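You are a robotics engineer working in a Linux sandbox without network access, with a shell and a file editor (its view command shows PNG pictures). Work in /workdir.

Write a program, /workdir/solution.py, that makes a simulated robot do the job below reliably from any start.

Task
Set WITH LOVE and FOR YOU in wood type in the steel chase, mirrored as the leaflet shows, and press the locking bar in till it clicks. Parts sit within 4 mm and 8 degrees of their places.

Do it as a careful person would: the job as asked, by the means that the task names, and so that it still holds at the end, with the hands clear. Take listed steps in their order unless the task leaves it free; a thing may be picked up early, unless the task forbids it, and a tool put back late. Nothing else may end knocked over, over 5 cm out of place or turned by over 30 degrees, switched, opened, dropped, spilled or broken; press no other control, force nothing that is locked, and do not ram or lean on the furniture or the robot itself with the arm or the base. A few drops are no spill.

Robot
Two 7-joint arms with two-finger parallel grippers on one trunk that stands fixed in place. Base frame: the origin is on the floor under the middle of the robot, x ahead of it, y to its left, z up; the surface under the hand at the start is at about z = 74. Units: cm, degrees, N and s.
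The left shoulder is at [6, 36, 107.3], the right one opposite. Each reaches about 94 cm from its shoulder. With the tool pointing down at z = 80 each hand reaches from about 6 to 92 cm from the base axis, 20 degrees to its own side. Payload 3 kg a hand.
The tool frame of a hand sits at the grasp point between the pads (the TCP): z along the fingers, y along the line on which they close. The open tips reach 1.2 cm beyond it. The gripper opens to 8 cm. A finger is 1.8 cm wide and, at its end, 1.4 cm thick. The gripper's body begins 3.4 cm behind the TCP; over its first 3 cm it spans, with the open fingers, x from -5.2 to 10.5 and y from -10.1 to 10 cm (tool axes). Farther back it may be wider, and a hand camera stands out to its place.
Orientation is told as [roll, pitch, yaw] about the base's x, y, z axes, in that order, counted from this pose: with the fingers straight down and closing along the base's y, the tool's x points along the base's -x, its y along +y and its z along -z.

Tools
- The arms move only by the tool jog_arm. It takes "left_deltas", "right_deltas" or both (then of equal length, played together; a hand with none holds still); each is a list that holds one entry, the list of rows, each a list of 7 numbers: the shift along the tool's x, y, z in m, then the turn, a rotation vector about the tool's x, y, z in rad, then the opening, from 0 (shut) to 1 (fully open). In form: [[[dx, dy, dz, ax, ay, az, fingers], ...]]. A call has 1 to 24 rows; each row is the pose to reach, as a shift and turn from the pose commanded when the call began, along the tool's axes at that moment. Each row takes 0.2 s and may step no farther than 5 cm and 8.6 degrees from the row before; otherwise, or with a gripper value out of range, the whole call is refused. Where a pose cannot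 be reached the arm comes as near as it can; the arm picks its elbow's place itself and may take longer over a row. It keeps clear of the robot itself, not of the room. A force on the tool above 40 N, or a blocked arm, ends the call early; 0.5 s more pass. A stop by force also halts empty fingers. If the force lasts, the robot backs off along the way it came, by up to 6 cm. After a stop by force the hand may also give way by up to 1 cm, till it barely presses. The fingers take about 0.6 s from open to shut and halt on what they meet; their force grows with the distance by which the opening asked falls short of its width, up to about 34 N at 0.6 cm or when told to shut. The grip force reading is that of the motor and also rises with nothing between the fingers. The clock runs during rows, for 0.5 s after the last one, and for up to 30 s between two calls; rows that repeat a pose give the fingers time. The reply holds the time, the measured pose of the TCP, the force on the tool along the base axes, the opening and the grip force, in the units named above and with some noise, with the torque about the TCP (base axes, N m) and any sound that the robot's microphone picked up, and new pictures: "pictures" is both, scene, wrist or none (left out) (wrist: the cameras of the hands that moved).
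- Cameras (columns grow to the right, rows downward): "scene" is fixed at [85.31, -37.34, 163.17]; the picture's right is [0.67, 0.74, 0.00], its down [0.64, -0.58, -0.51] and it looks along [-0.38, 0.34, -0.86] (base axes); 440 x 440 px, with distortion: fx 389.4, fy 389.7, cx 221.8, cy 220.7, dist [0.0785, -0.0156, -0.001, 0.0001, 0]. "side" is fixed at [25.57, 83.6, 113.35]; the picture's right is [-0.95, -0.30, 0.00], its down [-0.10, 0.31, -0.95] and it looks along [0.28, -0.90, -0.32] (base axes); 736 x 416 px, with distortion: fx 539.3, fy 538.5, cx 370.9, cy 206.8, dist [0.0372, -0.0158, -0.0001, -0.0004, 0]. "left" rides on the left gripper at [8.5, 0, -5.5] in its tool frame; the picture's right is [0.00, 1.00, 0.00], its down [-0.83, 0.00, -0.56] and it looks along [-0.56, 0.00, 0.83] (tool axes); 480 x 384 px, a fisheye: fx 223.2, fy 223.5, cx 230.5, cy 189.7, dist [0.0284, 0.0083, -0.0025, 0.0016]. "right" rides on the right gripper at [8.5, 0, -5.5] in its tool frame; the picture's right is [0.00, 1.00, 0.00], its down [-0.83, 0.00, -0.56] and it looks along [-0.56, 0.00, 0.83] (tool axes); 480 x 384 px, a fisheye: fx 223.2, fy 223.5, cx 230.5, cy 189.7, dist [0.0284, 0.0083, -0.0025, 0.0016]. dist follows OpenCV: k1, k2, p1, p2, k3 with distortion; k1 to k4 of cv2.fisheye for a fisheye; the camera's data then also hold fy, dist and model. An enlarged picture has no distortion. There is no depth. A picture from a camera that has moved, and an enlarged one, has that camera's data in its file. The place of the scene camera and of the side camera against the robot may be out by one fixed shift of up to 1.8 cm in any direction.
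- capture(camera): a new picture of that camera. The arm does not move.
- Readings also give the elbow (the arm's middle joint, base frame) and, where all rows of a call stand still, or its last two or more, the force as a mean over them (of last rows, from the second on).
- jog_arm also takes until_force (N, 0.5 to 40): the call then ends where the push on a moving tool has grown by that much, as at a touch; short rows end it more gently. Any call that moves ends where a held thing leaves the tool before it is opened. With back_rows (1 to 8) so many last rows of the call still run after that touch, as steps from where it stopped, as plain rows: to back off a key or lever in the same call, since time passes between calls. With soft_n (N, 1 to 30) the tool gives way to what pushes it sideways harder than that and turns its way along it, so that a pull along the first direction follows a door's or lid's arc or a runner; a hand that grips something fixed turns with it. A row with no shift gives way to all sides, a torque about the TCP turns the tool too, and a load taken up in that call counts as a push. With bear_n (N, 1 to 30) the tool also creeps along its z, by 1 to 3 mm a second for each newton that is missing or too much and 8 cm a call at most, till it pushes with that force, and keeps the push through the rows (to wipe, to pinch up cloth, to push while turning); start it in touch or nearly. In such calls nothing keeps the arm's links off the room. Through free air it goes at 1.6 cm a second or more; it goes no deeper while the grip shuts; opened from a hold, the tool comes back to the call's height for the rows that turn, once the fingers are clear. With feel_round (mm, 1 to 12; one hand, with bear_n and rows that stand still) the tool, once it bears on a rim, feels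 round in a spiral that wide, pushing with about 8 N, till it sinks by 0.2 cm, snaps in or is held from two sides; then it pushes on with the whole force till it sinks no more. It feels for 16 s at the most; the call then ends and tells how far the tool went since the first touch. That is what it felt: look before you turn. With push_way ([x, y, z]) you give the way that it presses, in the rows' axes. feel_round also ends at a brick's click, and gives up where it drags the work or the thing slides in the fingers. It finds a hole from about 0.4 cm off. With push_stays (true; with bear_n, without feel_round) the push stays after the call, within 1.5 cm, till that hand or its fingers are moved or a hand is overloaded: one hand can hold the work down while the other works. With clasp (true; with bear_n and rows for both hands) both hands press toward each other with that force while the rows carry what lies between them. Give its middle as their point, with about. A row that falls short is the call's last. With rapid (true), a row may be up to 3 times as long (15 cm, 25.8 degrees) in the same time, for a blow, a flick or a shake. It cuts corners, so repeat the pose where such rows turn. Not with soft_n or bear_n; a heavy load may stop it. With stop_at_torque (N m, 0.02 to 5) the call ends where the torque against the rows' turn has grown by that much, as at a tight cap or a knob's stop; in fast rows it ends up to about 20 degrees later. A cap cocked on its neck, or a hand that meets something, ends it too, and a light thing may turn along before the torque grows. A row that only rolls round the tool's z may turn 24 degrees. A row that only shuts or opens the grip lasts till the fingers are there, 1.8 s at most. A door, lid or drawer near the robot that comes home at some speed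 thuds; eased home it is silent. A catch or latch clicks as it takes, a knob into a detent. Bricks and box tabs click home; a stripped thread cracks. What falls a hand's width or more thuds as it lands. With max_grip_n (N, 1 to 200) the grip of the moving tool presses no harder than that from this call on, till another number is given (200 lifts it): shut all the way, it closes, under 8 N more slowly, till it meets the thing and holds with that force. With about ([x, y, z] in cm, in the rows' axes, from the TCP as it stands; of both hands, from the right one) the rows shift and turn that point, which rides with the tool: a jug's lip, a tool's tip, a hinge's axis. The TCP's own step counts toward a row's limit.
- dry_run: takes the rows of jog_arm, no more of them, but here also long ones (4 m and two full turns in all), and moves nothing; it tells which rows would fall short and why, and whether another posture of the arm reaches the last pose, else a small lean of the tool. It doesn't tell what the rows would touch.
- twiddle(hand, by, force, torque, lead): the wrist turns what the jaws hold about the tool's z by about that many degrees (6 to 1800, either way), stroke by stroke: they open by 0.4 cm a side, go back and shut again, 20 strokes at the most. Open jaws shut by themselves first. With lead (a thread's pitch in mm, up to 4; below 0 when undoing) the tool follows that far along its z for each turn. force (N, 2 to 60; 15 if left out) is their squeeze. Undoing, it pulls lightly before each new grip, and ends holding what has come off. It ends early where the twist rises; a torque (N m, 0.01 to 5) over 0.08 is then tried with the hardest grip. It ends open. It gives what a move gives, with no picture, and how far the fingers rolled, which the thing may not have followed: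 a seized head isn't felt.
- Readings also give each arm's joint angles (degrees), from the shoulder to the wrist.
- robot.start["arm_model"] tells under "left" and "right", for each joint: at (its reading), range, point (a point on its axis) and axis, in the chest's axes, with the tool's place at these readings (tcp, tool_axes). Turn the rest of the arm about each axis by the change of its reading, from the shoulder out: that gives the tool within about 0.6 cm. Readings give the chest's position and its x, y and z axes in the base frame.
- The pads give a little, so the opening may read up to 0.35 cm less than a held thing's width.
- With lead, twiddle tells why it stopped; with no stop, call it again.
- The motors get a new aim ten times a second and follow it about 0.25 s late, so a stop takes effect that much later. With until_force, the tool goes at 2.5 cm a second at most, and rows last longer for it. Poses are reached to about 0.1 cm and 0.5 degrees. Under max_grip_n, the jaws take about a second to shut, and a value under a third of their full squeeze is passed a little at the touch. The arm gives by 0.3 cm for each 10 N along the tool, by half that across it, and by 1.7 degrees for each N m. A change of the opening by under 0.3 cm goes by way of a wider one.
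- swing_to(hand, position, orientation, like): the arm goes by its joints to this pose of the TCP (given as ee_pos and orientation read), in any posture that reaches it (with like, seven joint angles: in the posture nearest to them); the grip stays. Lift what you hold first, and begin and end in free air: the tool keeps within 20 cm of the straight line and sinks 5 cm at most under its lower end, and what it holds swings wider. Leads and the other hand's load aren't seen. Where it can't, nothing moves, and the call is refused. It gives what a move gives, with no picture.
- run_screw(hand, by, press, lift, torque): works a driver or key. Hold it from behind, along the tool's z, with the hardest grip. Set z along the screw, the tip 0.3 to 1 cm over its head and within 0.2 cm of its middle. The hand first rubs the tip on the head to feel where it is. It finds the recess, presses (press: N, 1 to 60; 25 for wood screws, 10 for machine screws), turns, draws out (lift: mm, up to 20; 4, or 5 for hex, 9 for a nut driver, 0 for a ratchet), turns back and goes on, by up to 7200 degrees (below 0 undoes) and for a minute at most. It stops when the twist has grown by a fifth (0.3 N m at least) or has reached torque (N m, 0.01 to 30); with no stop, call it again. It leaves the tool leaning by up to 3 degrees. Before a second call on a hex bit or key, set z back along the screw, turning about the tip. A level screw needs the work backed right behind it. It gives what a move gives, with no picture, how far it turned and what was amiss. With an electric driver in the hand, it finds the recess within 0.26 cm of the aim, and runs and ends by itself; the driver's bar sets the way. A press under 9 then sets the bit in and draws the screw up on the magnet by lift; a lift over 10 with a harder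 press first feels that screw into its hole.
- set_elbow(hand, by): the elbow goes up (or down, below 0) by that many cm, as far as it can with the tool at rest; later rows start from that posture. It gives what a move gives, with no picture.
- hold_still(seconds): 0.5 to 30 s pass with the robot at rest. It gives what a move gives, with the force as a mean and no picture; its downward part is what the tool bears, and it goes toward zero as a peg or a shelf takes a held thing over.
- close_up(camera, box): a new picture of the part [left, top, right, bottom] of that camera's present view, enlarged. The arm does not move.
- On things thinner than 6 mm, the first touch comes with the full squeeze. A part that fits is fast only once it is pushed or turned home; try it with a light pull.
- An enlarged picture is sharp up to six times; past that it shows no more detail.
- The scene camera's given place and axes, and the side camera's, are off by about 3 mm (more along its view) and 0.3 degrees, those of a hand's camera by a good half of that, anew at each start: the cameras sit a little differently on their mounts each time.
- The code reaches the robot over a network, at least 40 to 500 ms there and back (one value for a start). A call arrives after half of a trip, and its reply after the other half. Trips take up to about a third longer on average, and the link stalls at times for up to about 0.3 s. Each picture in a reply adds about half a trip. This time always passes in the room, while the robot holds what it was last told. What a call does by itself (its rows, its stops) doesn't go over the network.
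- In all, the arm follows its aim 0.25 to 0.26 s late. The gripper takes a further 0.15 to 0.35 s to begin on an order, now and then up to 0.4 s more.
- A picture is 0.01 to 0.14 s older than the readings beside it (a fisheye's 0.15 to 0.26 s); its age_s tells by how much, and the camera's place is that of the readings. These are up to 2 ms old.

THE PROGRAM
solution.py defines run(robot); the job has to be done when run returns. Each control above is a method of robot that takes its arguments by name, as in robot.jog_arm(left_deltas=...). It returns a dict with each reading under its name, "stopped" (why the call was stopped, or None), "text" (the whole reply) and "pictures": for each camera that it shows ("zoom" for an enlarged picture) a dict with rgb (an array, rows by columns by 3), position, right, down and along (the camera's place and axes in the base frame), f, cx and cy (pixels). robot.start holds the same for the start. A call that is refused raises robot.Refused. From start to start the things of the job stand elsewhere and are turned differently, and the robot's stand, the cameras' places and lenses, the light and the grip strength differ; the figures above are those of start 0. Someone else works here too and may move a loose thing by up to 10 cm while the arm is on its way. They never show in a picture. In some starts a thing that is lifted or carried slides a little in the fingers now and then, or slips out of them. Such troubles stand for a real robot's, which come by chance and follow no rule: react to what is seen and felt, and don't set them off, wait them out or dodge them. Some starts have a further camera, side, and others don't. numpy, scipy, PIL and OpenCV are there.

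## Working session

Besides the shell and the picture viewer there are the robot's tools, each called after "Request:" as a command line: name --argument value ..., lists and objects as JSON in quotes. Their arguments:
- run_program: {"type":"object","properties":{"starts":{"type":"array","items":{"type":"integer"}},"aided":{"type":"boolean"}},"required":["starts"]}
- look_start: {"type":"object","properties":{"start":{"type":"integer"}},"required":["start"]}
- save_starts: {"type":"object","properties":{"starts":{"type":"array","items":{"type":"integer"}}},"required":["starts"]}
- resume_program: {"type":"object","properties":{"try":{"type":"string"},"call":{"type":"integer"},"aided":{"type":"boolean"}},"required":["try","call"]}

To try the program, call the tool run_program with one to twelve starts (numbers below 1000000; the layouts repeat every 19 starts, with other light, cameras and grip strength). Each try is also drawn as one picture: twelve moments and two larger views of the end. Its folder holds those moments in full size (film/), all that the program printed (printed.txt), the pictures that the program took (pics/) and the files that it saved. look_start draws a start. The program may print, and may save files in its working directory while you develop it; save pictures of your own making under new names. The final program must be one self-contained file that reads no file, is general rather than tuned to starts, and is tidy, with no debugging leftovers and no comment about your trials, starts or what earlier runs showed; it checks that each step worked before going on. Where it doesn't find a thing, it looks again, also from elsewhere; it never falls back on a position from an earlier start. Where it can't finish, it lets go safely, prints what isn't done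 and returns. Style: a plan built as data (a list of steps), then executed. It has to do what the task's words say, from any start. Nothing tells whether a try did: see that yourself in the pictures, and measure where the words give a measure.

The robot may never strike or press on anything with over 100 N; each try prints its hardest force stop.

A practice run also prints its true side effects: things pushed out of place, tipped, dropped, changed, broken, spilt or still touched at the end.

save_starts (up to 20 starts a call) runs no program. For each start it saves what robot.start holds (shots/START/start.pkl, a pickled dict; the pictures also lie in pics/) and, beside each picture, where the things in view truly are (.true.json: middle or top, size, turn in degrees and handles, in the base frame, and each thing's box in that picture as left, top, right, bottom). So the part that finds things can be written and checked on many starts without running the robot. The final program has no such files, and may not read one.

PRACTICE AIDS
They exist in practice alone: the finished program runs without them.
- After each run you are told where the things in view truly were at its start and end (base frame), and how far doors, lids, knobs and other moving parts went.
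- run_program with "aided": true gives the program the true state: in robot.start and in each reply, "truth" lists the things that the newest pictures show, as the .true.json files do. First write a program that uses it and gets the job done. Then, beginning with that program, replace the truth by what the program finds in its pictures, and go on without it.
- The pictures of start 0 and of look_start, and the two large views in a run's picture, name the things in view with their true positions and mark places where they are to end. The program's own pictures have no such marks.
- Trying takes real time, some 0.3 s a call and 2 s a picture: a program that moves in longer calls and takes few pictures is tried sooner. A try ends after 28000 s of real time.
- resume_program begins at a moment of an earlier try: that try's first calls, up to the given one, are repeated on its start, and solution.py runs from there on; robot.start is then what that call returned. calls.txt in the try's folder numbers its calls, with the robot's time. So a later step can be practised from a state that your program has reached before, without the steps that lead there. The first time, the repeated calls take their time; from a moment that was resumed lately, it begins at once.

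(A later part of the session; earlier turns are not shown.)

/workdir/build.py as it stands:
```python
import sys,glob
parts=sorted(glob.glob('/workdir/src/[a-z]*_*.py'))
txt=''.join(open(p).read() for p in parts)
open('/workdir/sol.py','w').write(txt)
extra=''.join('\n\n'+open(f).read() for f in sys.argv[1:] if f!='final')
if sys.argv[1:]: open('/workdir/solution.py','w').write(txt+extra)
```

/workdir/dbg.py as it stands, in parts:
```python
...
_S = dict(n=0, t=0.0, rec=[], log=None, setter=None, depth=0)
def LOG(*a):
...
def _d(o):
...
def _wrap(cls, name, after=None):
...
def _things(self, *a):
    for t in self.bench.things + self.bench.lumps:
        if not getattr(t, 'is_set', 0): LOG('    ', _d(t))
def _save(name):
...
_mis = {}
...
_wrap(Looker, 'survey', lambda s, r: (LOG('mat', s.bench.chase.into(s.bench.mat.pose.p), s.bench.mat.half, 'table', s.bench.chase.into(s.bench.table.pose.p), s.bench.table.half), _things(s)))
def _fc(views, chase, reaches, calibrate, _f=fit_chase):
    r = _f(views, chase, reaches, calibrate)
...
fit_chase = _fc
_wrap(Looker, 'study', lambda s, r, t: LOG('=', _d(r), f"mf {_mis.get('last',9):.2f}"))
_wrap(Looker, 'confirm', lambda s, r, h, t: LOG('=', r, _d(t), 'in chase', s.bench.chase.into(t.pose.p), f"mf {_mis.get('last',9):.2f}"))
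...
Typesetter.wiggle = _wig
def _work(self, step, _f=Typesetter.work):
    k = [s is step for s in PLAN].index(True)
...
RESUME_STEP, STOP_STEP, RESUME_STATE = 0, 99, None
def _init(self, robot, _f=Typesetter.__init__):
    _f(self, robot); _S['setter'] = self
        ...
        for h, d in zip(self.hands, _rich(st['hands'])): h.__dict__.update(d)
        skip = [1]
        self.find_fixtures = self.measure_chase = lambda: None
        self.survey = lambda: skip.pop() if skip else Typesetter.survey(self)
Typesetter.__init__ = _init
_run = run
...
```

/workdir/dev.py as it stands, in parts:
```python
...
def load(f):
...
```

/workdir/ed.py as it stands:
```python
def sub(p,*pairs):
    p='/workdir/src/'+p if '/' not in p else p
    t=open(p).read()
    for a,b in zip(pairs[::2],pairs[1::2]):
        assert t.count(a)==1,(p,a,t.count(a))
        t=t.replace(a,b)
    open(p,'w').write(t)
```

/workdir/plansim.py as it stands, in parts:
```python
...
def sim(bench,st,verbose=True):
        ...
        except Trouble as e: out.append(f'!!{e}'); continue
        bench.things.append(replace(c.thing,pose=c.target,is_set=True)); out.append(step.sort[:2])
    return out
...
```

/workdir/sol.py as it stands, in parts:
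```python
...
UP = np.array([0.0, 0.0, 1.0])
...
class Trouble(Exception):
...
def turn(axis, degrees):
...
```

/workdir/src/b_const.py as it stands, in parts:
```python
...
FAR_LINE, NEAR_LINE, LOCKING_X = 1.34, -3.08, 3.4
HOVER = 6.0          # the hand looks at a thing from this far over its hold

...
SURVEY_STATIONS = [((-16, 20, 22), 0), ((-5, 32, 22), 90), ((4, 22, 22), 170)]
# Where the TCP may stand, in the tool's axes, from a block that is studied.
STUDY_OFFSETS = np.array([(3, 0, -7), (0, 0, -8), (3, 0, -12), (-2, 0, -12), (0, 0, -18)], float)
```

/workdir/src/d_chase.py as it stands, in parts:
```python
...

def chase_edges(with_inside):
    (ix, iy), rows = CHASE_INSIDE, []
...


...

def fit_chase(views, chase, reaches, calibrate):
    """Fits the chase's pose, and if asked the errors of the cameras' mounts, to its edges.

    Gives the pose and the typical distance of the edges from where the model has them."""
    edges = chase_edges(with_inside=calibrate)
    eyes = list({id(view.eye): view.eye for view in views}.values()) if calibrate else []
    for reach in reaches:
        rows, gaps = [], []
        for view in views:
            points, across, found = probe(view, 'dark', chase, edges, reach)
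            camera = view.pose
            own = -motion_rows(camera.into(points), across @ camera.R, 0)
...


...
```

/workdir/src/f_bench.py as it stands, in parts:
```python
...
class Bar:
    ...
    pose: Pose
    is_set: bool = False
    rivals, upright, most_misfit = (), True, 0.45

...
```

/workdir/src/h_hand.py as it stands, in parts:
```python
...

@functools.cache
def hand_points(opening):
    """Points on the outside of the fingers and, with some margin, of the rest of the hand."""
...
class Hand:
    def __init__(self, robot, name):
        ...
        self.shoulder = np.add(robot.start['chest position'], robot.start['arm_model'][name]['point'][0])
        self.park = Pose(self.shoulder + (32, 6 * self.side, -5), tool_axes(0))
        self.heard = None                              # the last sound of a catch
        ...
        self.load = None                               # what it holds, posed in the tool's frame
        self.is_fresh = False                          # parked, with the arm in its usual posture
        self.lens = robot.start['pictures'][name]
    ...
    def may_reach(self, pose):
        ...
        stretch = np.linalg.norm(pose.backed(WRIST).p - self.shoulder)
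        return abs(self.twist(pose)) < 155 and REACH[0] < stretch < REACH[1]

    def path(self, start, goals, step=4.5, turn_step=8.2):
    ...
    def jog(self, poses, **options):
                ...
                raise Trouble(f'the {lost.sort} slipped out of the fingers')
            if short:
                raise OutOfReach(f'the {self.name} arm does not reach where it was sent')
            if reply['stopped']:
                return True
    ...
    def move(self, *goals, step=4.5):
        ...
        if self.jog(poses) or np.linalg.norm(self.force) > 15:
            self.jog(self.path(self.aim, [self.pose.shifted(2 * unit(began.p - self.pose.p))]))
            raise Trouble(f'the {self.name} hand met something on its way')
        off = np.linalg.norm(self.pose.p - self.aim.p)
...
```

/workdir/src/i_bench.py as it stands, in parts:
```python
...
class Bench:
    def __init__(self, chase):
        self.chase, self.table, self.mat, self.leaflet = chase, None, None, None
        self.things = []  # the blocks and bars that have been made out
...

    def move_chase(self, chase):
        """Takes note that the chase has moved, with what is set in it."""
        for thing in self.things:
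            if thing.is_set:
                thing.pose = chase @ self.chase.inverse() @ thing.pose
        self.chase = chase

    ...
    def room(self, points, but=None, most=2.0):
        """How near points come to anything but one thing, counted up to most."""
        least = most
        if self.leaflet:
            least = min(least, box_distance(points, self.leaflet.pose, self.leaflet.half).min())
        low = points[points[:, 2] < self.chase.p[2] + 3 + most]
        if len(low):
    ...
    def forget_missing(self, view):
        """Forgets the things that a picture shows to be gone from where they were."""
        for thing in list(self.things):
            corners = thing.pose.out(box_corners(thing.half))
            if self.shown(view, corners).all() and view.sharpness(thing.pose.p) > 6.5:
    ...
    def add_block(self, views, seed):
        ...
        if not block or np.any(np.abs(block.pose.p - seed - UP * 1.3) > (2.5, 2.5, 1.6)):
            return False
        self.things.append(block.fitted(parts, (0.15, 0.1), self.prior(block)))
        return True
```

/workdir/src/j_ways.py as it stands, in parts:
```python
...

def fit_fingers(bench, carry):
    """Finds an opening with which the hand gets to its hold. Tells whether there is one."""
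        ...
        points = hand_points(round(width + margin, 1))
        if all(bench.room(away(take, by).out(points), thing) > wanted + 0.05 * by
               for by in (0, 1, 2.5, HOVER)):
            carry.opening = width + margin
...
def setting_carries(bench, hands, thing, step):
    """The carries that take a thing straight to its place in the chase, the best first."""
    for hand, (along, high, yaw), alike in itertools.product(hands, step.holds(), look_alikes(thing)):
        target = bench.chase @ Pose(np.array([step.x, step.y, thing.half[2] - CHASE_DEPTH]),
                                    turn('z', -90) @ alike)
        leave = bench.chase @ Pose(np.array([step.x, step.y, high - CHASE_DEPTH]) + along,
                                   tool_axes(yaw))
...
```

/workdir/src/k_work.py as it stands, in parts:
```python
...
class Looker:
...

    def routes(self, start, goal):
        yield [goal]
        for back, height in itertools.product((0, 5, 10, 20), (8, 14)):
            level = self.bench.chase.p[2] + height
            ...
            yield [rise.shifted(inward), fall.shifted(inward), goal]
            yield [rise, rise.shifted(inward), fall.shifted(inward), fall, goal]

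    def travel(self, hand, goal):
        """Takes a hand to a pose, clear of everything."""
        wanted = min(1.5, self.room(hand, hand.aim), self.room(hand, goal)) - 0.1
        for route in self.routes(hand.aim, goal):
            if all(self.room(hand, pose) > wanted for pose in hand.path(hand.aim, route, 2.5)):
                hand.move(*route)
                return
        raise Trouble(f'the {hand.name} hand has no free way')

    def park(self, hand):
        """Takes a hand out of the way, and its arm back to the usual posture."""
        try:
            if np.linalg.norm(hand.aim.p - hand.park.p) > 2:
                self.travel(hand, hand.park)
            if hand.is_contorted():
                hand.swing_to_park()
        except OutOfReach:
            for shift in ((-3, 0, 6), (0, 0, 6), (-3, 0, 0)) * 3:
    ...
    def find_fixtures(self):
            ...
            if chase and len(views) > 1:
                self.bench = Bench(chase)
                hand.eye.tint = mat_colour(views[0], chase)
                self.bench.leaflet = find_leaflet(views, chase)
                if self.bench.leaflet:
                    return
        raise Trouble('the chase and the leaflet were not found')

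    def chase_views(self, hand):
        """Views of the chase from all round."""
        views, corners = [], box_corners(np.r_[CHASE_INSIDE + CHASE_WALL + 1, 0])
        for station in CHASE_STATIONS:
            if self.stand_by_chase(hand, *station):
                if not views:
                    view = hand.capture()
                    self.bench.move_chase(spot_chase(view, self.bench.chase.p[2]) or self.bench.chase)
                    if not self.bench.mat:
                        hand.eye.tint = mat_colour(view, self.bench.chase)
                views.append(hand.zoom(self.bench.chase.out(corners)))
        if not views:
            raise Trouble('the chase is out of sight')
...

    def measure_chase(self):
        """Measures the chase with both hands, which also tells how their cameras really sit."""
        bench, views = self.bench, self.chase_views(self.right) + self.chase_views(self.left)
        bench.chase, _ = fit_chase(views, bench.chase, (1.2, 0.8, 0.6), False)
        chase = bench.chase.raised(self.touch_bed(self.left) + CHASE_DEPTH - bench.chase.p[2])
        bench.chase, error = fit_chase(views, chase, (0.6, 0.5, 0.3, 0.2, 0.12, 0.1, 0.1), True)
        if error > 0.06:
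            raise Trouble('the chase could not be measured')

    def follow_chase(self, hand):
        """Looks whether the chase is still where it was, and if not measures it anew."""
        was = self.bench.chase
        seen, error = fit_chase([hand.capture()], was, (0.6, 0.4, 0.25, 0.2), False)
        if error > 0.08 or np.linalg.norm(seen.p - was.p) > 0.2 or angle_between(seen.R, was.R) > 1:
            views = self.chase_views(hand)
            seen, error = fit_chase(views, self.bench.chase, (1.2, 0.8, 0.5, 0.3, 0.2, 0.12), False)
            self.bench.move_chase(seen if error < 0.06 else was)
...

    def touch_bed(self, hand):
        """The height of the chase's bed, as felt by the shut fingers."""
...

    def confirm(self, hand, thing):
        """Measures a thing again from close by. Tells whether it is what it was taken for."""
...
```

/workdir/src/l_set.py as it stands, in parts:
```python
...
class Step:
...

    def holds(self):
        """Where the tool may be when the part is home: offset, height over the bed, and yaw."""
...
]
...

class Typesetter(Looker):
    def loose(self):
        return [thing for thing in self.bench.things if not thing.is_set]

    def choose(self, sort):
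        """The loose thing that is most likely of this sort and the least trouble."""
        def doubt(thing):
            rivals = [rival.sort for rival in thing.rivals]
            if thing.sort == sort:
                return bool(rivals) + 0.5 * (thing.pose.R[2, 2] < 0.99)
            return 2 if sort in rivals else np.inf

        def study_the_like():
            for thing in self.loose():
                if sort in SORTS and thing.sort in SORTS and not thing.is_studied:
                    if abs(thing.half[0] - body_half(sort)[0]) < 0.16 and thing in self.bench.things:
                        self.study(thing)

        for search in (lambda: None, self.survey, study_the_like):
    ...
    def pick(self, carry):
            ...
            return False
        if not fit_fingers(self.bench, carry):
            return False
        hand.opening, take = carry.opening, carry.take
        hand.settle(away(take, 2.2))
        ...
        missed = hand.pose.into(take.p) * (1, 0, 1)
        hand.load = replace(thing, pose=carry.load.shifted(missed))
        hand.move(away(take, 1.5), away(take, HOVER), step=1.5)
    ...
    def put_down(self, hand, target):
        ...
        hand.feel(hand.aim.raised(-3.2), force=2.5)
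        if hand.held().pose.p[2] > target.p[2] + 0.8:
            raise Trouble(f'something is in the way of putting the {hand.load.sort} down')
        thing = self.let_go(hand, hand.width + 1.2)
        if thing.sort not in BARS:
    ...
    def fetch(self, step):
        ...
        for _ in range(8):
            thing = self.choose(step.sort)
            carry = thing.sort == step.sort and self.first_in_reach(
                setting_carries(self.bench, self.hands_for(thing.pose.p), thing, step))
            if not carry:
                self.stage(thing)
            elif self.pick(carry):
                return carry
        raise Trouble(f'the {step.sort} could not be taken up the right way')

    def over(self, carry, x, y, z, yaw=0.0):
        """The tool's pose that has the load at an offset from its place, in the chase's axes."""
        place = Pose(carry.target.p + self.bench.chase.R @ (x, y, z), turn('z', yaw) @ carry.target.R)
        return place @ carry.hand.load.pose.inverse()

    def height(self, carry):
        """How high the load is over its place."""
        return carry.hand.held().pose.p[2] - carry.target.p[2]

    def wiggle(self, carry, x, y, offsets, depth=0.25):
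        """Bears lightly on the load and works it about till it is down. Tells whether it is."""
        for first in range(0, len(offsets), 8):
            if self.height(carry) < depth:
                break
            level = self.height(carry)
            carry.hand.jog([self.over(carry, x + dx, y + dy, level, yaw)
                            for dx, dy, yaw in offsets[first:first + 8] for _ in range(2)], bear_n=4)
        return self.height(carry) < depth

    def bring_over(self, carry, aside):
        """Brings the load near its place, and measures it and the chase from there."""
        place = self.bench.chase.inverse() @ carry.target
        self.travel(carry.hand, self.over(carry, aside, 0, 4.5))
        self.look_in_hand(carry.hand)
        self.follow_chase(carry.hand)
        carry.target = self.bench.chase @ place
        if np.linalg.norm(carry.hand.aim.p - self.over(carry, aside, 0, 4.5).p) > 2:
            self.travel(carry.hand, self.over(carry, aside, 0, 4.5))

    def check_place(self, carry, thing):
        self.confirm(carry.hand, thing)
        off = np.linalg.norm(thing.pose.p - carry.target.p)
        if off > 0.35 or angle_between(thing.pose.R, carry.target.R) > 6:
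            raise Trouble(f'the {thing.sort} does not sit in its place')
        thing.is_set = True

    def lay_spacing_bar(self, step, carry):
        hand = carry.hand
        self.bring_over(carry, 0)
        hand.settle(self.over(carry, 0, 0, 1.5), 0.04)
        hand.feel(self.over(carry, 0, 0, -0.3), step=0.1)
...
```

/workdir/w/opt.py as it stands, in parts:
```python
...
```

View /workdir/w/a.png

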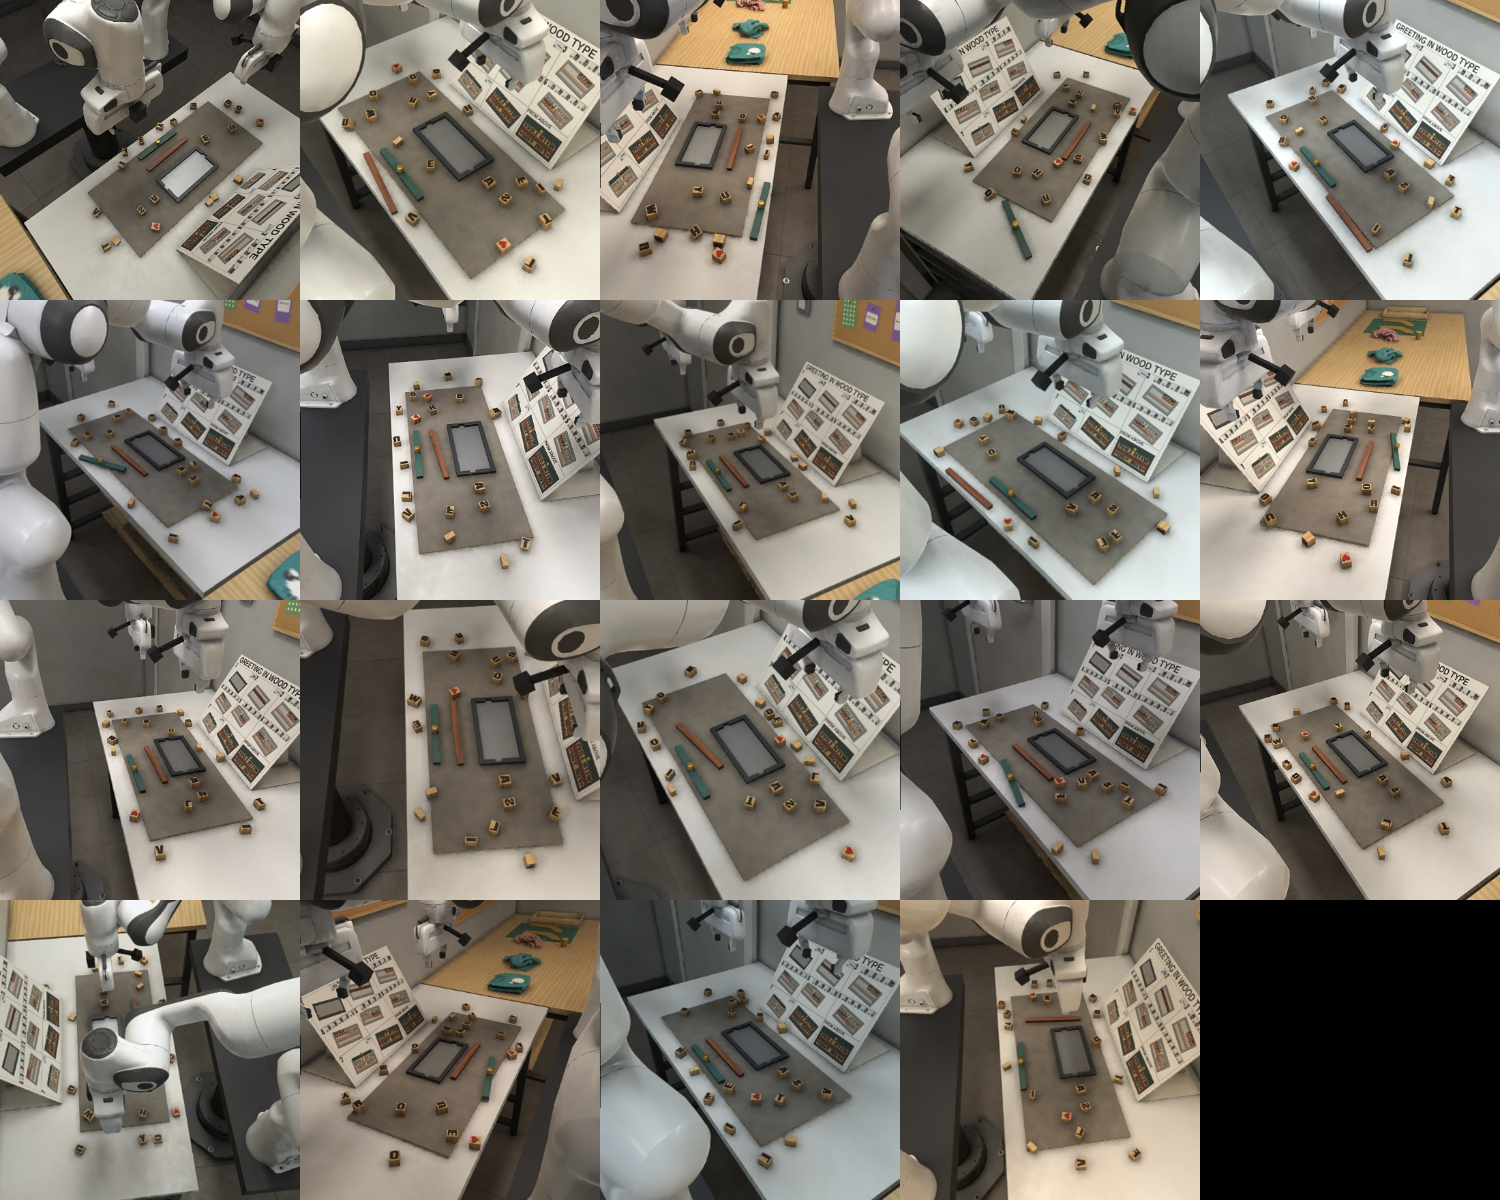

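```bash
cd /workdir; mkdir -p w/bak; cp -r src w/bak/src_012; cat > e.py <<'E'
from ed import sub
sub('d_chase.py',
'''def chase_edges(with_inside):''','''@functools.cache
def chase_edges(with_inside):''',
'''def fit_chase(views, chase, reaches, calibrate):
    """Fits the chase's pose, and if asked the errors of the cameras' mounts, to its edges.

    Gives the pose and the typical distance of the edges from where the model has them."""
    edges = chase_edges(with_inside=calibrate)
    eyes = list({id(view.eye): view.eye for view in views}.values()) if calibrate else []
    for reach in reaches:
        rows, gaps = [], []
        for view in views:
            points, across, found = probe(view, 'dark', chase, edges, reach)
''','''def open_edges(view, chase, things, with_inside):
    """The edges of the chase that none of these things hides in a view."""
    edges = chase_edges(with_inside)
    return edges[view.sample(view.cover(things, 3), chase.out(edges[None, :, 0]))[0] == 0]


def shows_chase(view, chase, things):
    """Whether a view has a fair part of the chase's edges where they should be."""
    edges = open_edges(view, chase, things, with_inside=True)
    gaps = probe(view, 'dark', chase, edges, 0.5)[2]
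    return np.sum(np.abs(gaps) < 0.15) >= 0.25 * len(outline_points(view, chase, edges)[0])


def fit_chase(views, chase, things, reaches, calibrate=False):
    """Fits the chase's pose, and if asked the errors of the cameras' mounts, to its edges.

    Gives the pose and the typical distance of the edges from where the model has them."""
    eyes = list({id(view.eye): view.eye for view in views}.values()) if calibrate else []
    for reach in reaches:
        rows, gaps = [], []
        for view in views:
            edges = open_edges(view, chase, things, with_inside=reach < CHASE_WALL / 2)
            points, across, found = probe(view, 'dark', chase, edges, reach)
''')
sub('f_bench.py','''    is_set: bool = False
    rivals, upright''','''    rivals, upright''')
sub('g_type.py','''    is_set: bool = False
''','')
sub('h_hand.py',
"self.park = Pose(self.shoulder + (32, 6 * self.side, -5), tool_axes(0))","self.park = Pose(self.shoulder + (31, 16 * self.side, -4), tool_axes(0))",
'''        self.is_fresh = False                          # parked''','''        self.origin = None                             # where the load lay
        self.awkward = []                              # poses that it has lately fallen short of
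        self.is_fresh = False                          # parked''',
'''        return abs(self.twist(pose)) < 155 and REACH[0] < stretch < REACH[1]
''','''        known_bad = any(np.linalg.norm(pose.p - bad.p) < HOVER + 1
                        and angle_between(pose.R, bad.R) < 20 for bad in self.awkward)
        return abs(self.twist(pose)) < 155 and REACH[0] < stretch < REACH[1] and not known_bad
''',
'''            if short:
                raise''','''            if short:
                self.awkward.append(poses[-1])
                raise''',
'''            self.jog(self.path(self.aim, [self.pose.shifted(2 * unit(began.p - self.pose.p))]))
''','''            back = began.p - self.pose.p
            back /= max(1, np.linalg.norm(back) / 2)
            self.jog(self.path(self.aim, [self.pose.shifted(back)]))
''')
sub('i_bench.py',
'''    def move_chase(self, chase):
        """Takes note that the chase has moved, with what is set in it."""
        for thing in self.things:
            if thing.is_set:
                thing.pose = chase @ self.chase.inverse() @ thing.pose
''','''    def in_chase(self):
        """The things that lie in or on the chase."""
        return [thing for thing in self.things if np.all(
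            np.abs(self.chase.into(thing.pose.p))[:2] < CHASE_INSIDE + CHASE_WALL + 0.4)]

    def move_chase(self, chase):
        """Takes note that the chase has moved, with what is in it."""
        for thing in self.in_chase():
            thing.pose = chase @ self.chase.inverse() @ thing.pose
''',
'''        for thing in list(self.things):
            corners''','''        for thing in set(self.things) - set(self.in_chase()):
            corners''',
'''            return False
        self.things.append(block.fitted''','''            return False
        if any(box_distance(block.pose.p, *thing.boxes()[0]) < 0.2 for thing in self.things):
            return False
        self.things.append(block.fitted''')
sub('j_ways.py',
'''def fit_fingers(bench, carry):''','''def fit_fingers(bench, carry, slack=0.0):''',
"> wanted + 0.05 * by\n","> wanted - slack + 0.05 * by\n",
'''    for hand, (along, high, yaw), alike in itertools.product(hands, step.holds(), look_alikes(thing)):
        target = bench.chase @ Pose(np.array([step.x, step.y, thing.half[2] - CHASE_DEPTH]),
                                    turn('z', -90) @ alike)
''','''    targets = step.places(bench.chase, thing)
    for hand, (along, high, yaw), target in itertools.product(hands, step.holds(), targets):
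''')
sub('k_work.py',
'''    def routes(self, start, goal):
        yield [goal]
        for back''','''    def routes(self, hand, goal):
        """Ways to a pose: straight, higher up and further in, and by the chase's corners."""
        start = hand.aim
        yield [goal]
        for back''',
'''            yield [rise, rise.shifted(inward), fall.shifted(inward), fall, goal]
''','''            yield [rise, rise.shifted(inward), fall.shifted(inward), fall, goal]
        straight, corners = [start, *hand.path(start, [goal])], []
        for point in self.bench.chase.out(box_corners(np.r_[CHASE_INSIDE + 4, 0])[::2]):
            point[2] = max(start.p[2], goal.p[2])
            nearest = min(straight, key=lambda pose: np.linalg.norm(pose.p - point))
            corners += [Pose(point, nearest.R)] * hand.may_reach(Pose(point, nearest.R))
        yield from sorted(([*way, goal] for count in (1, 2)
                           for way in itertools.permutations(corners, count)),
                          key=lambda way: len(hand.path(start, way, 2.0)))

    def passes_over_type(self, hand, route):
        """Whether the load would be carried over the blocks in the chase."""
        blocks = [thing.pose.p for thing in self.bench.in_chase() if thing.sort in SORTS]
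        if not (hand.load and blocks):
            return False
        track = np.array([pose.out(hand.load.pose.p) for pose in hand.path(hand.aim, route, 2.0)])
        gaps = np.linalg.norm((track[:, None] - blocks)[..., :2], axis=-1).min(axis=1)
        return gaps.min() < min(gaps[0], gaps[-1], 3.5) - 0.8
''',
'''        for route in self.routes(hand.aim, goal):
''','''        for route in sorted(self.routes(hand, goal), key=lambda way: self.passes_over_type(hand, way)):
''',
'''        views, corners = [], box_corners(np.r_[CHASE_INSIDE + CHASE_WALL + 1, 0])
        for station in CHASE_STATIONS:
            if self.stand_by_chase(hand, *station):
                if not views:
                    view = hand.capture()
                    self.bench.move_chase(spot_chase(view, self.bench.chase.p[2]) or self.bench.chase)
                    if not self.bench.mat:
                        hand.eye.tint = mat_colour(view, self.bench.chase)
                views.append(hand.zoom(self.bench.chase.out(corners)))
''','''        bench, views = self.bench, []
        corners = box_corners(np.r_[CHASE_INSIDE + CHASE_WALL + 1, 0])
        hand.opening = FULL_OPENING
        for station in CHASE_STATIONS:
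            if self.stand_by_chase(hand, *station):
                if not views:
                    view = hand.capture()
                    if not bench.mat or not shows_chase(view, bench.chase, bench.things):
                        bench.move_chase(spot_chase(view, bench.chase.p[2]) or bench.chase)
                    if not bench.mat:
                        hand.eye.tint = mat_colour(view, bench.chase)
                views.append(hand.zoom(bench.chase.out(corners)))
''')
t=open('src/k_work.py').read()
a=t.index('    def measure_chase(self):'); b=t.index('    def touch_bed')
t=t[:a]+'''    def measure_chase(self):
        """Measures the chase with both hands; the first time also how their cameras really sit."""
        bench, was, first_time = self.bench, self.bench.chase, not self.bench.mat
        views = self.chase_views(self.right) + self.chase_views(self.left)
        bench.move_chase(fit_chase(views, bench.chase, bench.things, (1.2, 0.8, 0.65))[0])
        if first_time:
            bed = self.touch_bed(self.left)
            bench.move_chase(bench.chase.raised(bed + CHASE_DEPTH - bench.chase.p[2]))
        seen, error = fit_chase(views, bench.chase, bench.things,
                                (0.6, 0.5, 0.3, 0.2, 0.12, 0.1, 0.1), calibrate=first_time)
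        has_moved = np.linalg.norm(seen.p - was.p) > 0.1 or angle_between(seen.R, was.R) > 0.3
        bench.move_chase(seen if error < 0.06 and (first_time or has_moved) else was)
        if error >= 0.06:
            raise Trouble('the chase could not be measured')

'''+t[b:]
a=t.index('    def confirm(self')
t=t[:a]+'''    def measure(self, thing, views):
        """Brings a thing's pose up to date from close views. Tells whether they show it."""
        found = views and thing.fitted(views, (0.7, 0.5, 0.3, 0.15, 0.1), self.bench.prior(thing))
        if not found or found.misfit(views) > thing.most_misfit:
            return False
        thing.pose = found.pose
        return True

    def confirm(self, hand, thing):
        """Measures a thing again from close by. Tells whether it is what it was taken for."""
        views = self.close_views(hand, thing)
        if not self.measure(thing, views):
            self.bench.things.remove(thing)
            raise Trouble(f'the {thing.sort} is not where it was')
        return thing.sort in BARS or thing.is_studied or not thing.is_misread(views)

    def inspect_form(self):
        """Measures every block in the chase again, and forgets those that aren't to be seen."""
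        bench = self.bench
        due = [thing for thing in bench.in_chase() if thing.sort in SORTS] or bench.in_chase()
        hand = self.hands_for(bench.chase.p)[0]
        hand.opening = FULL_OPENING
        for (x, aside, yaw), y in itertools.product(PROOF_STATIONS, (-6, 0, 6)):
            close = [thing for thing in due if abs(bench.chase.into(thing.pose.p)[1] - y) < 3.5]
            if close and self.stand_by_chase(hand, (x, y * hand.side + aside, 9), yaw):
                due = [thing for thing in due
                       if not (thing in close and self.measure(thing, self.close_views(hand, thing)))]
        bench.things = [thing for thing in bench.things if thing not in due]

    def look_in_hand(self, hand):
        """Measures how the load sits between the pads."""
        held = hand.held()
        views = self.close_views(hand, held)
        spin = {LOCKING_BAR: 5, SPACING_BAR: 0.3}.get(held.sort, 0.1)
        prior = near(held.pose, (0.3, 0.02, 0.05), (0.1, 1, spin), hand.pose.R)
        found = views and held.fitted(views, (0.4, 0.2, 0.1, 0.1), prior)
        if (not found or found.misfit(views) > held.most_misfit
                or np.linalg.norm(found.pose.p - held.pose.p) > 0.25):
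            raise Trouble(f'the {held.sort} has slid in the fingers')
        hand.load.pose = hand.pose.inverse() @ found.pose
'''
open('src/k_work.py','w').write(t)
sub('b_const.py','# Where the TCP may stand','''PROOF_STATIONS = [(3, 0, 0), (-1, -5, 90)]  # x, y from the blocks that are looked at, and yaw
# Where the TCP may stand''')

t=open('src/l_set.py').read()
a=t.index('    def over(self, carry')
t=t[:a]+'''    def over(self, carry, x, y, z, yaw=0.0):
        """The tool's pose that has the load at an offset from its place, in the chase's axes."""
        place = Pose(carry.target.p + self.bench.chase.R @ (x, y, z), turn('z', yaw) @ carry.target.R)
        return place @ carry.hand.load.pose.inverse()

    def height(self, carry):
        """How high the load is over its place."""
        return carry.hand.held().pose.p[2] - carry.target.p[2]

    def bring_over(self, step, carry, aside):
        """Brings the load near its place, and from there checks it and the chase."""
        hand = carry.hand
        self.travel(hand, self.over(carry, aside, 0, 4.5))
        self.look_in_hand(hand)
        self.chase_in_doubt = True
        if step not in self.setbacks:
            if not shows_chase(hand.capture(), self.bench.chase, [*self.bench.things, hand.held()]):
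                raise Trouble('the chase is not where it was')

    def wiggle(self, carry, y, offsets, depth):
        """Bears lightly on the load and works it about till it is down to a depth."""
        hand = carry.hand
        for first in range(0, len(offsets), 4):
            level = self.height(carry)
            if depth < level < 2 * CHASE_DEPTH:
                hand.jog([self.over(carry, dx, y + dy, level, yaw)
                          for dx, dy, yaw in offsets[first:first + 4] for _ in range(2)], bear_n=4)
        if 0.15 < self.height(carry) < 2 * CHASE_DEPTH:
            hand.jog([self.over(carry, 0, y, self.height(carry))] * 6, bear_n=7)
        if self.height(carry) > BELOW_RIM:
            raise Trouble(f'the {hand.load.sort} does not go down into the chase')

    def leave_in_place(self, step, hand, opening):
        """Lets go of the load and checks that it sits in its place."""
        thing = self.let_go(hand, opening)
        self.confirm(hand, thing)
        if not step.is_met_by(self.bench.chase, thing):
            raise Trouble(f'the {thing.sort} does not sit in its place')

    def lay_spacing_bar(self, step, carry):
        hand = carry.hand
        self.bring_over(step, carry, 0)
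        hand.settle(self.over(carry, 0, 0, 1.7), 0.04)
        hand.feel(self.over(carry, 0, 0, -0.3), step=0.1)
        self.wiggle(carry, 0, spiral(0.25, 0.25, 0.8, 96), depth=0.25)
        self.leave_in_place(step, hand, 3.0)

    def set_block(self, step, carry):
        """Comes down a little aside of the neighbour, and then closes up to it."""
        hand, ledge = carry.hand, CHASE_DEPTH + 0.2
        self.bring_over(step, carry, 2.8 * np.sign(step.x))
        ahead = carry.target.p + self.bench.chase.R @ (0, hand.load.half[0] + 0.6, 1)
        gap = 0.3 * (self.bench.room(ahead[None]) > 0.3)
        aside, entry = -0.15 * (step.x < 0), -0.12 if step.ends_line else gap
        hand.settle(self.over(carry, aside, gap, 3.1))
        if not hand.feel(self.over(carry, aside, gap, ledge)):
            hand.feel(self.over(carry, 0, entry, ledge), force=8, step=0.15)
            hand.feel(self.over(carry, 0, entry, -0.3), step=0.15)
        self.wiggle(carry, entry, spiral(0.25, 0.25, 0, 40), depth=BELOW_RIM)
        hand.feel(self.over(carry, 0, 0, self.height(carry) + 0.04), force=8, step=0.1)
        self.leave_in_place(step, hand, BLOCK_DEPTH + 0.4)

    def lock(self, step, carry):
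        """Comes down behind the far line, pushes that home with the bar, and presses the bar in."""
        hand, ledge = carry.hand, CHASE_DEPTH + 0.25
        self.bring_over(step, carry, 2.0)
        hand.settle(self.over(carry, 2.0, 0, 2.9))
        if hand.feel(self.over(carry, 2.0, 0, ledge)):
            raise Trouble(f'the {step.sort} met something on its way down')
        hand.feel(self.over(carry, -0.15, 0, ledge), force=4, step=0.12)
        hand.settle(self.over(carry, 0, 0, ledge), 0.04)
        hand.heard = None
        hand.feel(self.over(carry, 0, 0, -0.3), step=0.1)
        self.wiggle(carry, 0, spiral(0.15, 0.25, 0.6, 48), depth=0.6)
        for force in (15, 22, 30, 30):
            if hand.heard in (None, 'pop'):
                hand.jog([hand.aim] * 8, bear_n=force)
        if hand.heard in (None, 'pop'):
            raise Trouble(f'the {step.sort} did not click')
        self.is_locked = True
        hand.jog([hand.aim] * 4, bear_n=3)
        self.let_go(hand, 3.5)

    def carry_out(self, step):
        if step.sort == LOCKING_BAR:
            self.inspect_form()
            if self.open_steps() != [step]:
                raise Trouble('a block has come out of its place')
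        actions = {SPACING_BAR: self.lay_spacing_bar, LOCKING_BAR: self.lock}
        actions.get(step.sort, self.set_block)(step, self.fetch(step))
        self.chase_in_doubt = False
        for hand in self.hands:
            hand.awkward.clear()

    def put_aside(self, hand):
        """Puts the load on a free spot of the mat, or else back where it lay."""
        thing = hand.held()
        carry = Carry(hand, thing, hand.load.pose.inverse(), hand.load.pose, None, hand.width)
        flat = least_turn(nearest_axis(thing.pose.R, UP), UP) @ thing.pose.R
        spots = free_spots(self.bench, thing)
        found = any(fit_landing(self.bench, carry, axes, spots) for axes in (flat, hand.origin.R))
        self.put_down(hand, carry.target if found else hand.origin)

    def clear_hands(self):
        """Lifts the hands off whatever they were at, and puts down what they hold."""
        for hand in self.hands:
            if self.room(hand, hand.aim) < 1.5:
                hand.move(away(hand.aim, 4), step=0.6)
            if hand.load:
                self.put_aside(hand)

    def take_stock(self):
        """Finds out, with empty hands, where everything is."""
        if not self.bench:
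            self.find_fixtures()
        self.clear_hands()
        if self.chase_in_doubt:
            self.measure_chase()
            self.chase_in_doubt = False
        self.inspect_form()
        self.survey()

    def work(self):
        """Carries out the first open step till none is left, taking stock after each setback."""
        stock_is_due = True
        while not self.is_locked:
            try:
                if stock_is_due:
                    self.take_stock()
                    stock_is_due = False
                self.carry_out(self.open_steps()[0])
            except Trouble as trouble:
                print(f'Trouble: {trouble}.')
                stock_is_due = True
                self.setbacks += self.open_steps()[:1]
                if any(self.setbacks.count(step) > MOST_SETBACKS for step in self.setbacks):
                    return
        self.inspect_form()

    def leave_off(self):
        """Ends with the hands empty and clear."""
        for hand in self.hands:
            with contextlib.suppress(Trouble):
                self.clear_hands()
            if hand.load:
                with contextlib.suppress(Trouble):
                    hand.feel(hand.aim.raised(TABLE_HEIGHT - hand.aim.p[2]))
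                    self.let_go(hand, hand.width + 1.2)
            with contextlib.suppress(Trouble):
                self.park(hand)


def spiral(x, y, yaw, count):
    """Offsets that swing wider and wider in x, y and yaw, each at its own pace."""
    paces, swings = np.array([1.3, 0.47, 0.8]), np.array([x, y, yaw])
    return [(0.25 + 0.75 * k / count) * swings * np.sin(paces * k) for k in range(1, count + 1)]


def run(robot):
    setter = Typesetter(robot)
    for part in (setter.work, setter.leave_off):
        try:
            part()
        except (Trouble, robot.Refused) as trouble:
            print(f'Stopped: {trouble}.')
        if not setter.bench:
            break
    left = [step.sort for step in setter.open_steps()]
    print(f'Not in place: {", ".join(left)}.' if left else 'Both lines are set and locked.')
'''
open('src/l_set.py','w').write(t)
sub('l_set.py',
'''    def holds(self):''','''    def places(self, chase, thing):
        """The poses in which a thing is home."""
        home = np.array([self.x, self.y, thing.half[2] - CHASE_DEPTH])
        return [chase @ Pose(home, turn('z', -90) @ alike) for alike in look_alikes(thing)]

    def is_met_by(self, chase, thing):
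        """The far line may stand out a little: the locking bar pushes it home."""
        play = 1.2 * (self.x == FAR_LINE)
        for place in self.places(chase, thing) * (thing.sort == self.sort):
            off = (thing.pose.p - place.p) @ chase.R
            off[0] -= np.clip(off[0], 0, play)
            if np.linalg.norm(off) < 0.38 and angle_between(thing.pose.R, place.R) < 7 + 5 * play:
                return True
        return False

    def holds(self):''',
'''class Typesetter(Looker):
    def loose(self):
        return [thing for thing in self.bench.things if not thing.is_set]
''','''class Typesetter(Looker):
    def __init__(self, robot):
        super().__init__(robot)
        self.setbacks = []  # the step at which each came
        self.chase_in_doubt, self.is_locked = True, False

    def is_home(self, thing, steps):
        if thing.sort == LOCKING_BAR:
            return self.is_locked and PLAN[-1] in steps
        return any(step.is_met_by(self.bench.chase, thing) for step in steps)

    def open_steps(self):
        things = self.bench.things if self.bench else []
        return [step for step in PLAN if not any(self.is_home(thing, [step]) for thing in things)]

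    def loose(self):
        return [thing for thing in self.bench.things if not self.is_home(thing, PLAN)]
''',
"return bool(rivals) + 0.5 * (thing.pose.R[2, 2] < 0.99)","return bool(rivals) + 0.5 * (thing.pose.R[2, 2] < 0.99) - 2 * (thing in self.bench.in_chase())",
"        if not fit_fingers(self.bench, carry):\n            return False\n        hand.opening","        if not fit_fingers(self.bench, carry, slack=0.07):\n            return False\n        hand.opening",
"        hand.load = replace(thing, pose=carry.load.shifted(missed))","        hand.load, hand.origin = replace(thing, pose=carry.load.shifted(missed)), thing.pose",
'''        if hand.held().pose.p[2] > target.p[2] + 0.8:
            raise Trouble(f'something is in the way of putting the {hand.load.sort} down')
''','',
'''            thing = self.choose(step.sort)
            carry = thing.sort == step.sort and self.first_in_reach(
                setting_carries(self.bench, self.hands_for(thing.pose.p), thing, step))
            if not carry:
                self.stage(thing)
''','''            thing = self.choose(step.sort)
            strays = [other for other in self.loose()
                      if other is not thing and other in self.bench.in_chase() and other.sort in SORTS]
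            carry = not strays and thing.sort == step.sort and self.first_in_reach(
                setting_carries(self.bench, self.hands_for(thing.pose.p), thing, step))
            if not carry:
                self.stage([*strays, thing][0])
''')
sub('b_const.py','HOVER = 6.0 ','''BELOW_RIM = 0.75     # a part that is less high over the bed has entered its slot
MOST_SETBACKS = 6    # at one step
HOVER = 6.0 ''')
sub('k_work.py','''                self.bench = Bench(chase)
                hand.eye.tint = mat_colour(views[0], chase)
                self.bench.leaflet = find_leaflet(views, chase)
                if self.bench.leaflet:
                    return
''','''                hand.eye.tint = mat_colour(views[0], chase)
                leaflet = find_leaflet(views, chase)
                if leaflet:
                    self.bench = Bench(chase, leaflet)
                    return
''')
sub('i_bench.py','''    def __init__(self, chase):
        self.chase, self.table, self.mat, self.leaflet = chase, None, None, None''','''    def __init__(self, chase, leaflet):
        self.chase, self.leaflet, self.mat, self.table = chase, leaflet, None, None''',
'''        least = most
        if self.leaflet:
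            least = min(least, box_distance(points, self.leaflet.pose, self.leaflet.half).min())
''','''        least = min(most, box_distance(points, self.leaflet.pose, self.leaflet.half).min())
''')
E
python3 e.py && python3 build.py && python3 -c "import sol"
```

```text
(no output)
```

```bash
cd /workdir; ./lg 011_start2 'STEP 19' 30 150; cat > e.py <<'E'
from ed import sub
sub('l_set.py','''        play = 1.2 * (self.x == FAR_LINE)
        for place in self.places(chase, thing) * (thing.sort == self.sort):
''','''        play = 1.2 * (self.x == FAR_LINE)
        for place in self.places(chase, thing) if thing.sort == self.sort else ():
''')
t=open('dbg.py').read()
t=t.replace("if not getattr(t, 'is_set', 0): LOG('    ', _d(t))","if t not in _S.get('seen', []): LOG('    ', _d(t))\n    _S['seen'] = self.bench.things + self.bench.lumps")
a=t.index('def _fc('); b=t.index("_wrap(Looker, 'study'")
t=t[:a]+'''def _fc(views, chase, things, reaches, calibrate=False, _f=fit_chase):
    r = _f(views, chase, things, reaches, calibrate)
    if _S['setter'].bench.mat: LOG('chase fit', len(views), r[0].p, round(heading(r[0].R[:, 0]), 2), round(r[1], 3))
    return r
fit_chase = _fc
def _insp(self, _f=Looker.inspect_form):
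    was = [(t, t.pose) for t in self.bench.in_chase()]; _mis['all'] = []
    if was: LOG('> inspect')
    _f(self); C = self.bench.chase
    if was: LOG('inspect', '; '.join(f"{t.sort[:2]} " + (f"{(t.pose.p - p.p)[0]:.2f},{(t.pose.p - p.p)[1]:.2f} {wrap(heading(t.pose.R[:,0]) - heading(p.R[:,0])):.0f}" if t in self.bench.things else 'GONE') for t, p in was), 'mf', _mis['all'])
Looker.inspect_form = _insp
'''+t[b:]
a=t.index('def _work('); b=t.index('def _init(')
t=t[:a]+'''def _carry_out(self, step, _f=Typesetter.carry_out):
    k = [s is step for s in PLAN].index(True); _S['k'] = k
    if k >= STOP_STEP: self.setbacks += [step] * 9; raise Trouble('dev stop')
    if step not in self.setbacks: _save(f'state{k:02d}.pkl')
    LOG('==== STEP', k, step.sort, np.round([step.x, step.y], 2))
    try: return _f(self, step)
    except Trouble as e: LOG('!!', e); raise
Typesetter.carry_out = _carry_out
def _bring(self, step, carry, aside, _f=Typesetter.bring_over):
    _f(self, step, carry, aside)
    at = DROPS.pop(_S['k'], None)
    if at:
        h = carry.hand; h.move(self.over(carry, *at)); LOG('TEST DROP', at)
        h.opening = 5; h.jog_still(1); h.jog_still(2); h.aim = h.aim.raised(3); h.jog_still(1); h.opening = 0; h.jog_still(1); h.jog_still(2)
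Typesetter.bring_over = _bring
STOP_STEP, RESUME_STATE, DROPS = 99, None, {}
'''+t[b:]
t=t.replace('''        skip = [1]
        self.find_fixtures = self.measure_chase = lambda: None
        self.survey = lambda: skip.pop() if skip else Typesetter.survey(self)
''','''        skip = [1]; self.chase_in_doubt = False
        self.take_stock = lambda: skip.pop() if skip else Typesetter.take_stock(self)
''')
open('dbg.py','w').write(t)
t=open('plansim.py').read()
t=t.replace("replace(c.thing,pose=c.target,is_set=True)","replace(c.thing,pose=c.target)")
open('plansim.py','w').write(t)
E
python3 e.py && python3 build.py && OMP_NUM_THREADS=1 python3 plansim.py 012_start6 012_start9
```

```text
1333 ==== STEP 19 locking bar [3.48 0. ]
1334 > pick left locking bar@[31.82 17.49 74.68] tilt2 yaw86.1 take [31.55 17.57 76.83] yaw-183.9 roll1.5 open3.2 leave [57.03 -4.52 77.96] yaw-0.2
1335 > confirm left locking bar@[31.82 17.49 74.68] tilt2 yaw86.1
1336 ! confirm the locking bar is not where it was
1336 ! pick the locking bar is not where it was
1336 > clear_hands
1336 > survey
1365 > study slab@[ 36.55 -56.76 75.41] [1.5 1.5 1.4] x[1. 0. 0.]
1382 = [] mf 0.41
1382 > study slab@[ 54.05 -56.51 75.41] [1.5 1.5 1.4] x[1. 0. 0.]
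1398 = [] mf 0.41
1398 mat slab@[49.29 -4.47 74.46] [14.04 30.99 0.45] x[ 1. -0. 0.]
1398 S@[ 52.9 -25.99 75.97] yaw-84.1
1398 A@[ 40. -64.71 75.88] tilt122 yaw-40.6 rivA(1)
1398 A@[ 28.94 -58.51 73.17] tilt144 yaw-88.9
1398 heart@[ 64.93 -59.09 74.23] tilt84 yaw-90.6 rivW(0),W(0),Y(-1),S(-0),T(-0),T(-0),E(0),E(-1),E(-1),F(-1),F(-1),L(-1),L(-1),L(0)
1398 F@[ 40.69 -58.68 73.42] tilt104 yaw-69.5 rivE(1),E(1),F(1),L(1),L(1),L(-0),E(-0)
1398 A@[ 52.81 -20.13 75.97] yaw-88.0
1398 locking bar@[31.82 17.49 74.63] tilt2 yaw86.1
1403 > pick left locking bar@[31.82 17.49 74.63] tilt2 yaw86.1 take [32.06 17.54 76.78] yaw-3.9 roll-1.7 open3.2 leave [57.03 -4.52 77.96] yaw-0.2
1404 > confirm left locking bar@[31.82 17.49 74.63] tilt2 yaw86.1
1405 = True locking bar@[32.05 17.57 74.49] tilt1 yaw85.3 in chase [-21.32 22.02 -1.62] mf 0.23
1409 jog {'uf': 3.0} [32.19 17.51 76.52] [-1.2 -0.2 -4.9] F [ 0.5 -0.6 -0.6] w 3.2 
1417 in hand: moved [0.16 0. 0.01] [-0. 3.11 -0.49] w 1.5 mf 0.21 0.1724137931034483
1421 jog {'uf': 3.0} [57.51 -4.7 80.13] [-0.2 -3.4 -0.6] F [0.8 0.7 0.3] w 1.5 STOP5
1422 wiggle from 2.24 at [ 0.41 -0.21 2.24]
1423 jog {'bear_n': 4} [56.91 -4.61 80.11] [ 0.1 -2.7 -0.6] F [-0.4 0.3 3.4] w 1.5 
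1424 jog {'bear_n': 4} [57.05 -4.63 80.1 ] [ 0.1 -3.2 -0.6] F [ 0.4 -0.2 2.5] w 1.5 
1425 jog {'bear_n': 4} [56.95 -4.52 80.1 ] [ 0. -3. -1.1] F [-0.5 1.3 3. ] w 1.5 
1426 jog {'bear_n': 4} [56.87 -4.72 80.1 ] [ 0. -3.5 -0.6] F [0.1 1.2 3.4] w 1.5 
012_start6 22 0 1s sp (W> b2.4 15,31) W I T H sp (L> b0.5) L O V (E> b0.8 0,-18) E he F O R sp Y (O_> b0.8 -30,50) O U he lo
012_start9 22 0 1s sp (W> b0.8 0,-21) W I (T_> b0.8 -30,50) T H sp (L_> b1.1 50,-30) L O V E he F O R sp Y (O_> b1.1 -30,50) O U (heart> b0.5) he lo
```

```bash
cd /workdir; grep -n 'wiggle\|SOUND\|bear_n.: [123][0-9]\|in hand\|STOP\|stopped' runs/011_start2/log.txt | sed -n '/\[14[3-9]\|\[15\|\[16/p' | cut -c1-175 | sed 's/  */ /g' | head -50
```

```text
511:[1430 2027.6] wiggle -> False [-0.14 -0.12 2.19]
512:[1431 2030.3] jog {'bear_n': 10} [57.06 -4.75 80.09] [ 0. -3. -0.3] F [-0.4 0.6 9.6] w 1.5 
513:[1432 2033.1] jog {'bear_n': 20} [57.16 -4.8 80.04] [-0.3 -3.3 -0.1] F [ 0.1 0.1 18.6] w 1.5 
514:[1433 2035.8] jog {'bear_n': 30} [57.3 -4.96 79.93] [ 0. -3.3 -0.2] F [-0.6 1.1 30.1] w 1.51 
517:[1438 2048.2] jog {'until_force': 2.5} [41.05 -5.57 77.5 ] [ -0.1 -3.1 179.5] F [-0.5 0.7 -1.1] w 1.5 stopped in row 13 (left hand): the force on the tool changed by
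565:[1518 2171.4] in hand: moved [-0.18 -0. 0.3 ] [ 0.07 14.63 -0.45] w 1.51 mf 0.31 0.2068965517241379
567:[1524 2181.4] jog {'until_force': 3.0} [56.2 -4.59 79.2 ] [ -0.2 -15. -0.6] F [0.1 0.3 0.6] w 1.51 stopped in row 3 (right hand): the force on the tool changed by as 
568:[1525 2182.3] wiggle from 1.08 at [-0. -0.1 1.08]
573:[1529 2194.7] wiggle -> True [ 0.09 -0.16 -0.15]
574:[1530 2197.4] jog {'bear_n': 10} [56.33 -4.65 78.02] [ 0.3 -14.3 -1. ] F [-1.4 -0.3 8.9] w 1.51 
575:[1531 2200.2] jog {'bear_n': 20} [56.47 -4.68 77.96] [ 0.5 -14.4 -1.1] F [-2.3 1.1 19.7] w 1.52 
576:[1532 2203.0] SOUND ['heard: snap']
577:[1532 2203.0] jog {'bear_n': 30} [56.73 -4.6 77.81] [ 0.3 -14.5 -1.1] F [-1.1 2. 29.9] w 1.51 
579:[1533 2204.7] SOUND ['heard: pop']
581:[1536 2210.9] jog {'until_force': 2.5} [40.51 -5.48 77.5 ] [ 0.1 -14.5 -0.5] F [-0.8 -0.4 -0.6] w 1.51 stopped in row 13 (right hand): the force on the tool changed 
627:[1601 2302.2] jog {'until_force': 3.0} [40.86 -5.61 77.31] [0. 0.1 0. ] F [0.3 0.2 0.3] w 3.21 stopped in row 9 (right hand): the force on the tool changed by as much 
678:[1665 2388.0] jog {} [40.94 -5.49 83.21] [-0.4 0.1 0. ] F [ 0. -0.3 0.9] w 0.0 stopped in row 1 (right hand): the held thing left the tool; the commanded pose is now
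```

```bash
cd /workdir; python3 build.py dbg.py w/opt.py && python3 -c "import solution"
```

```text
(no output)
```

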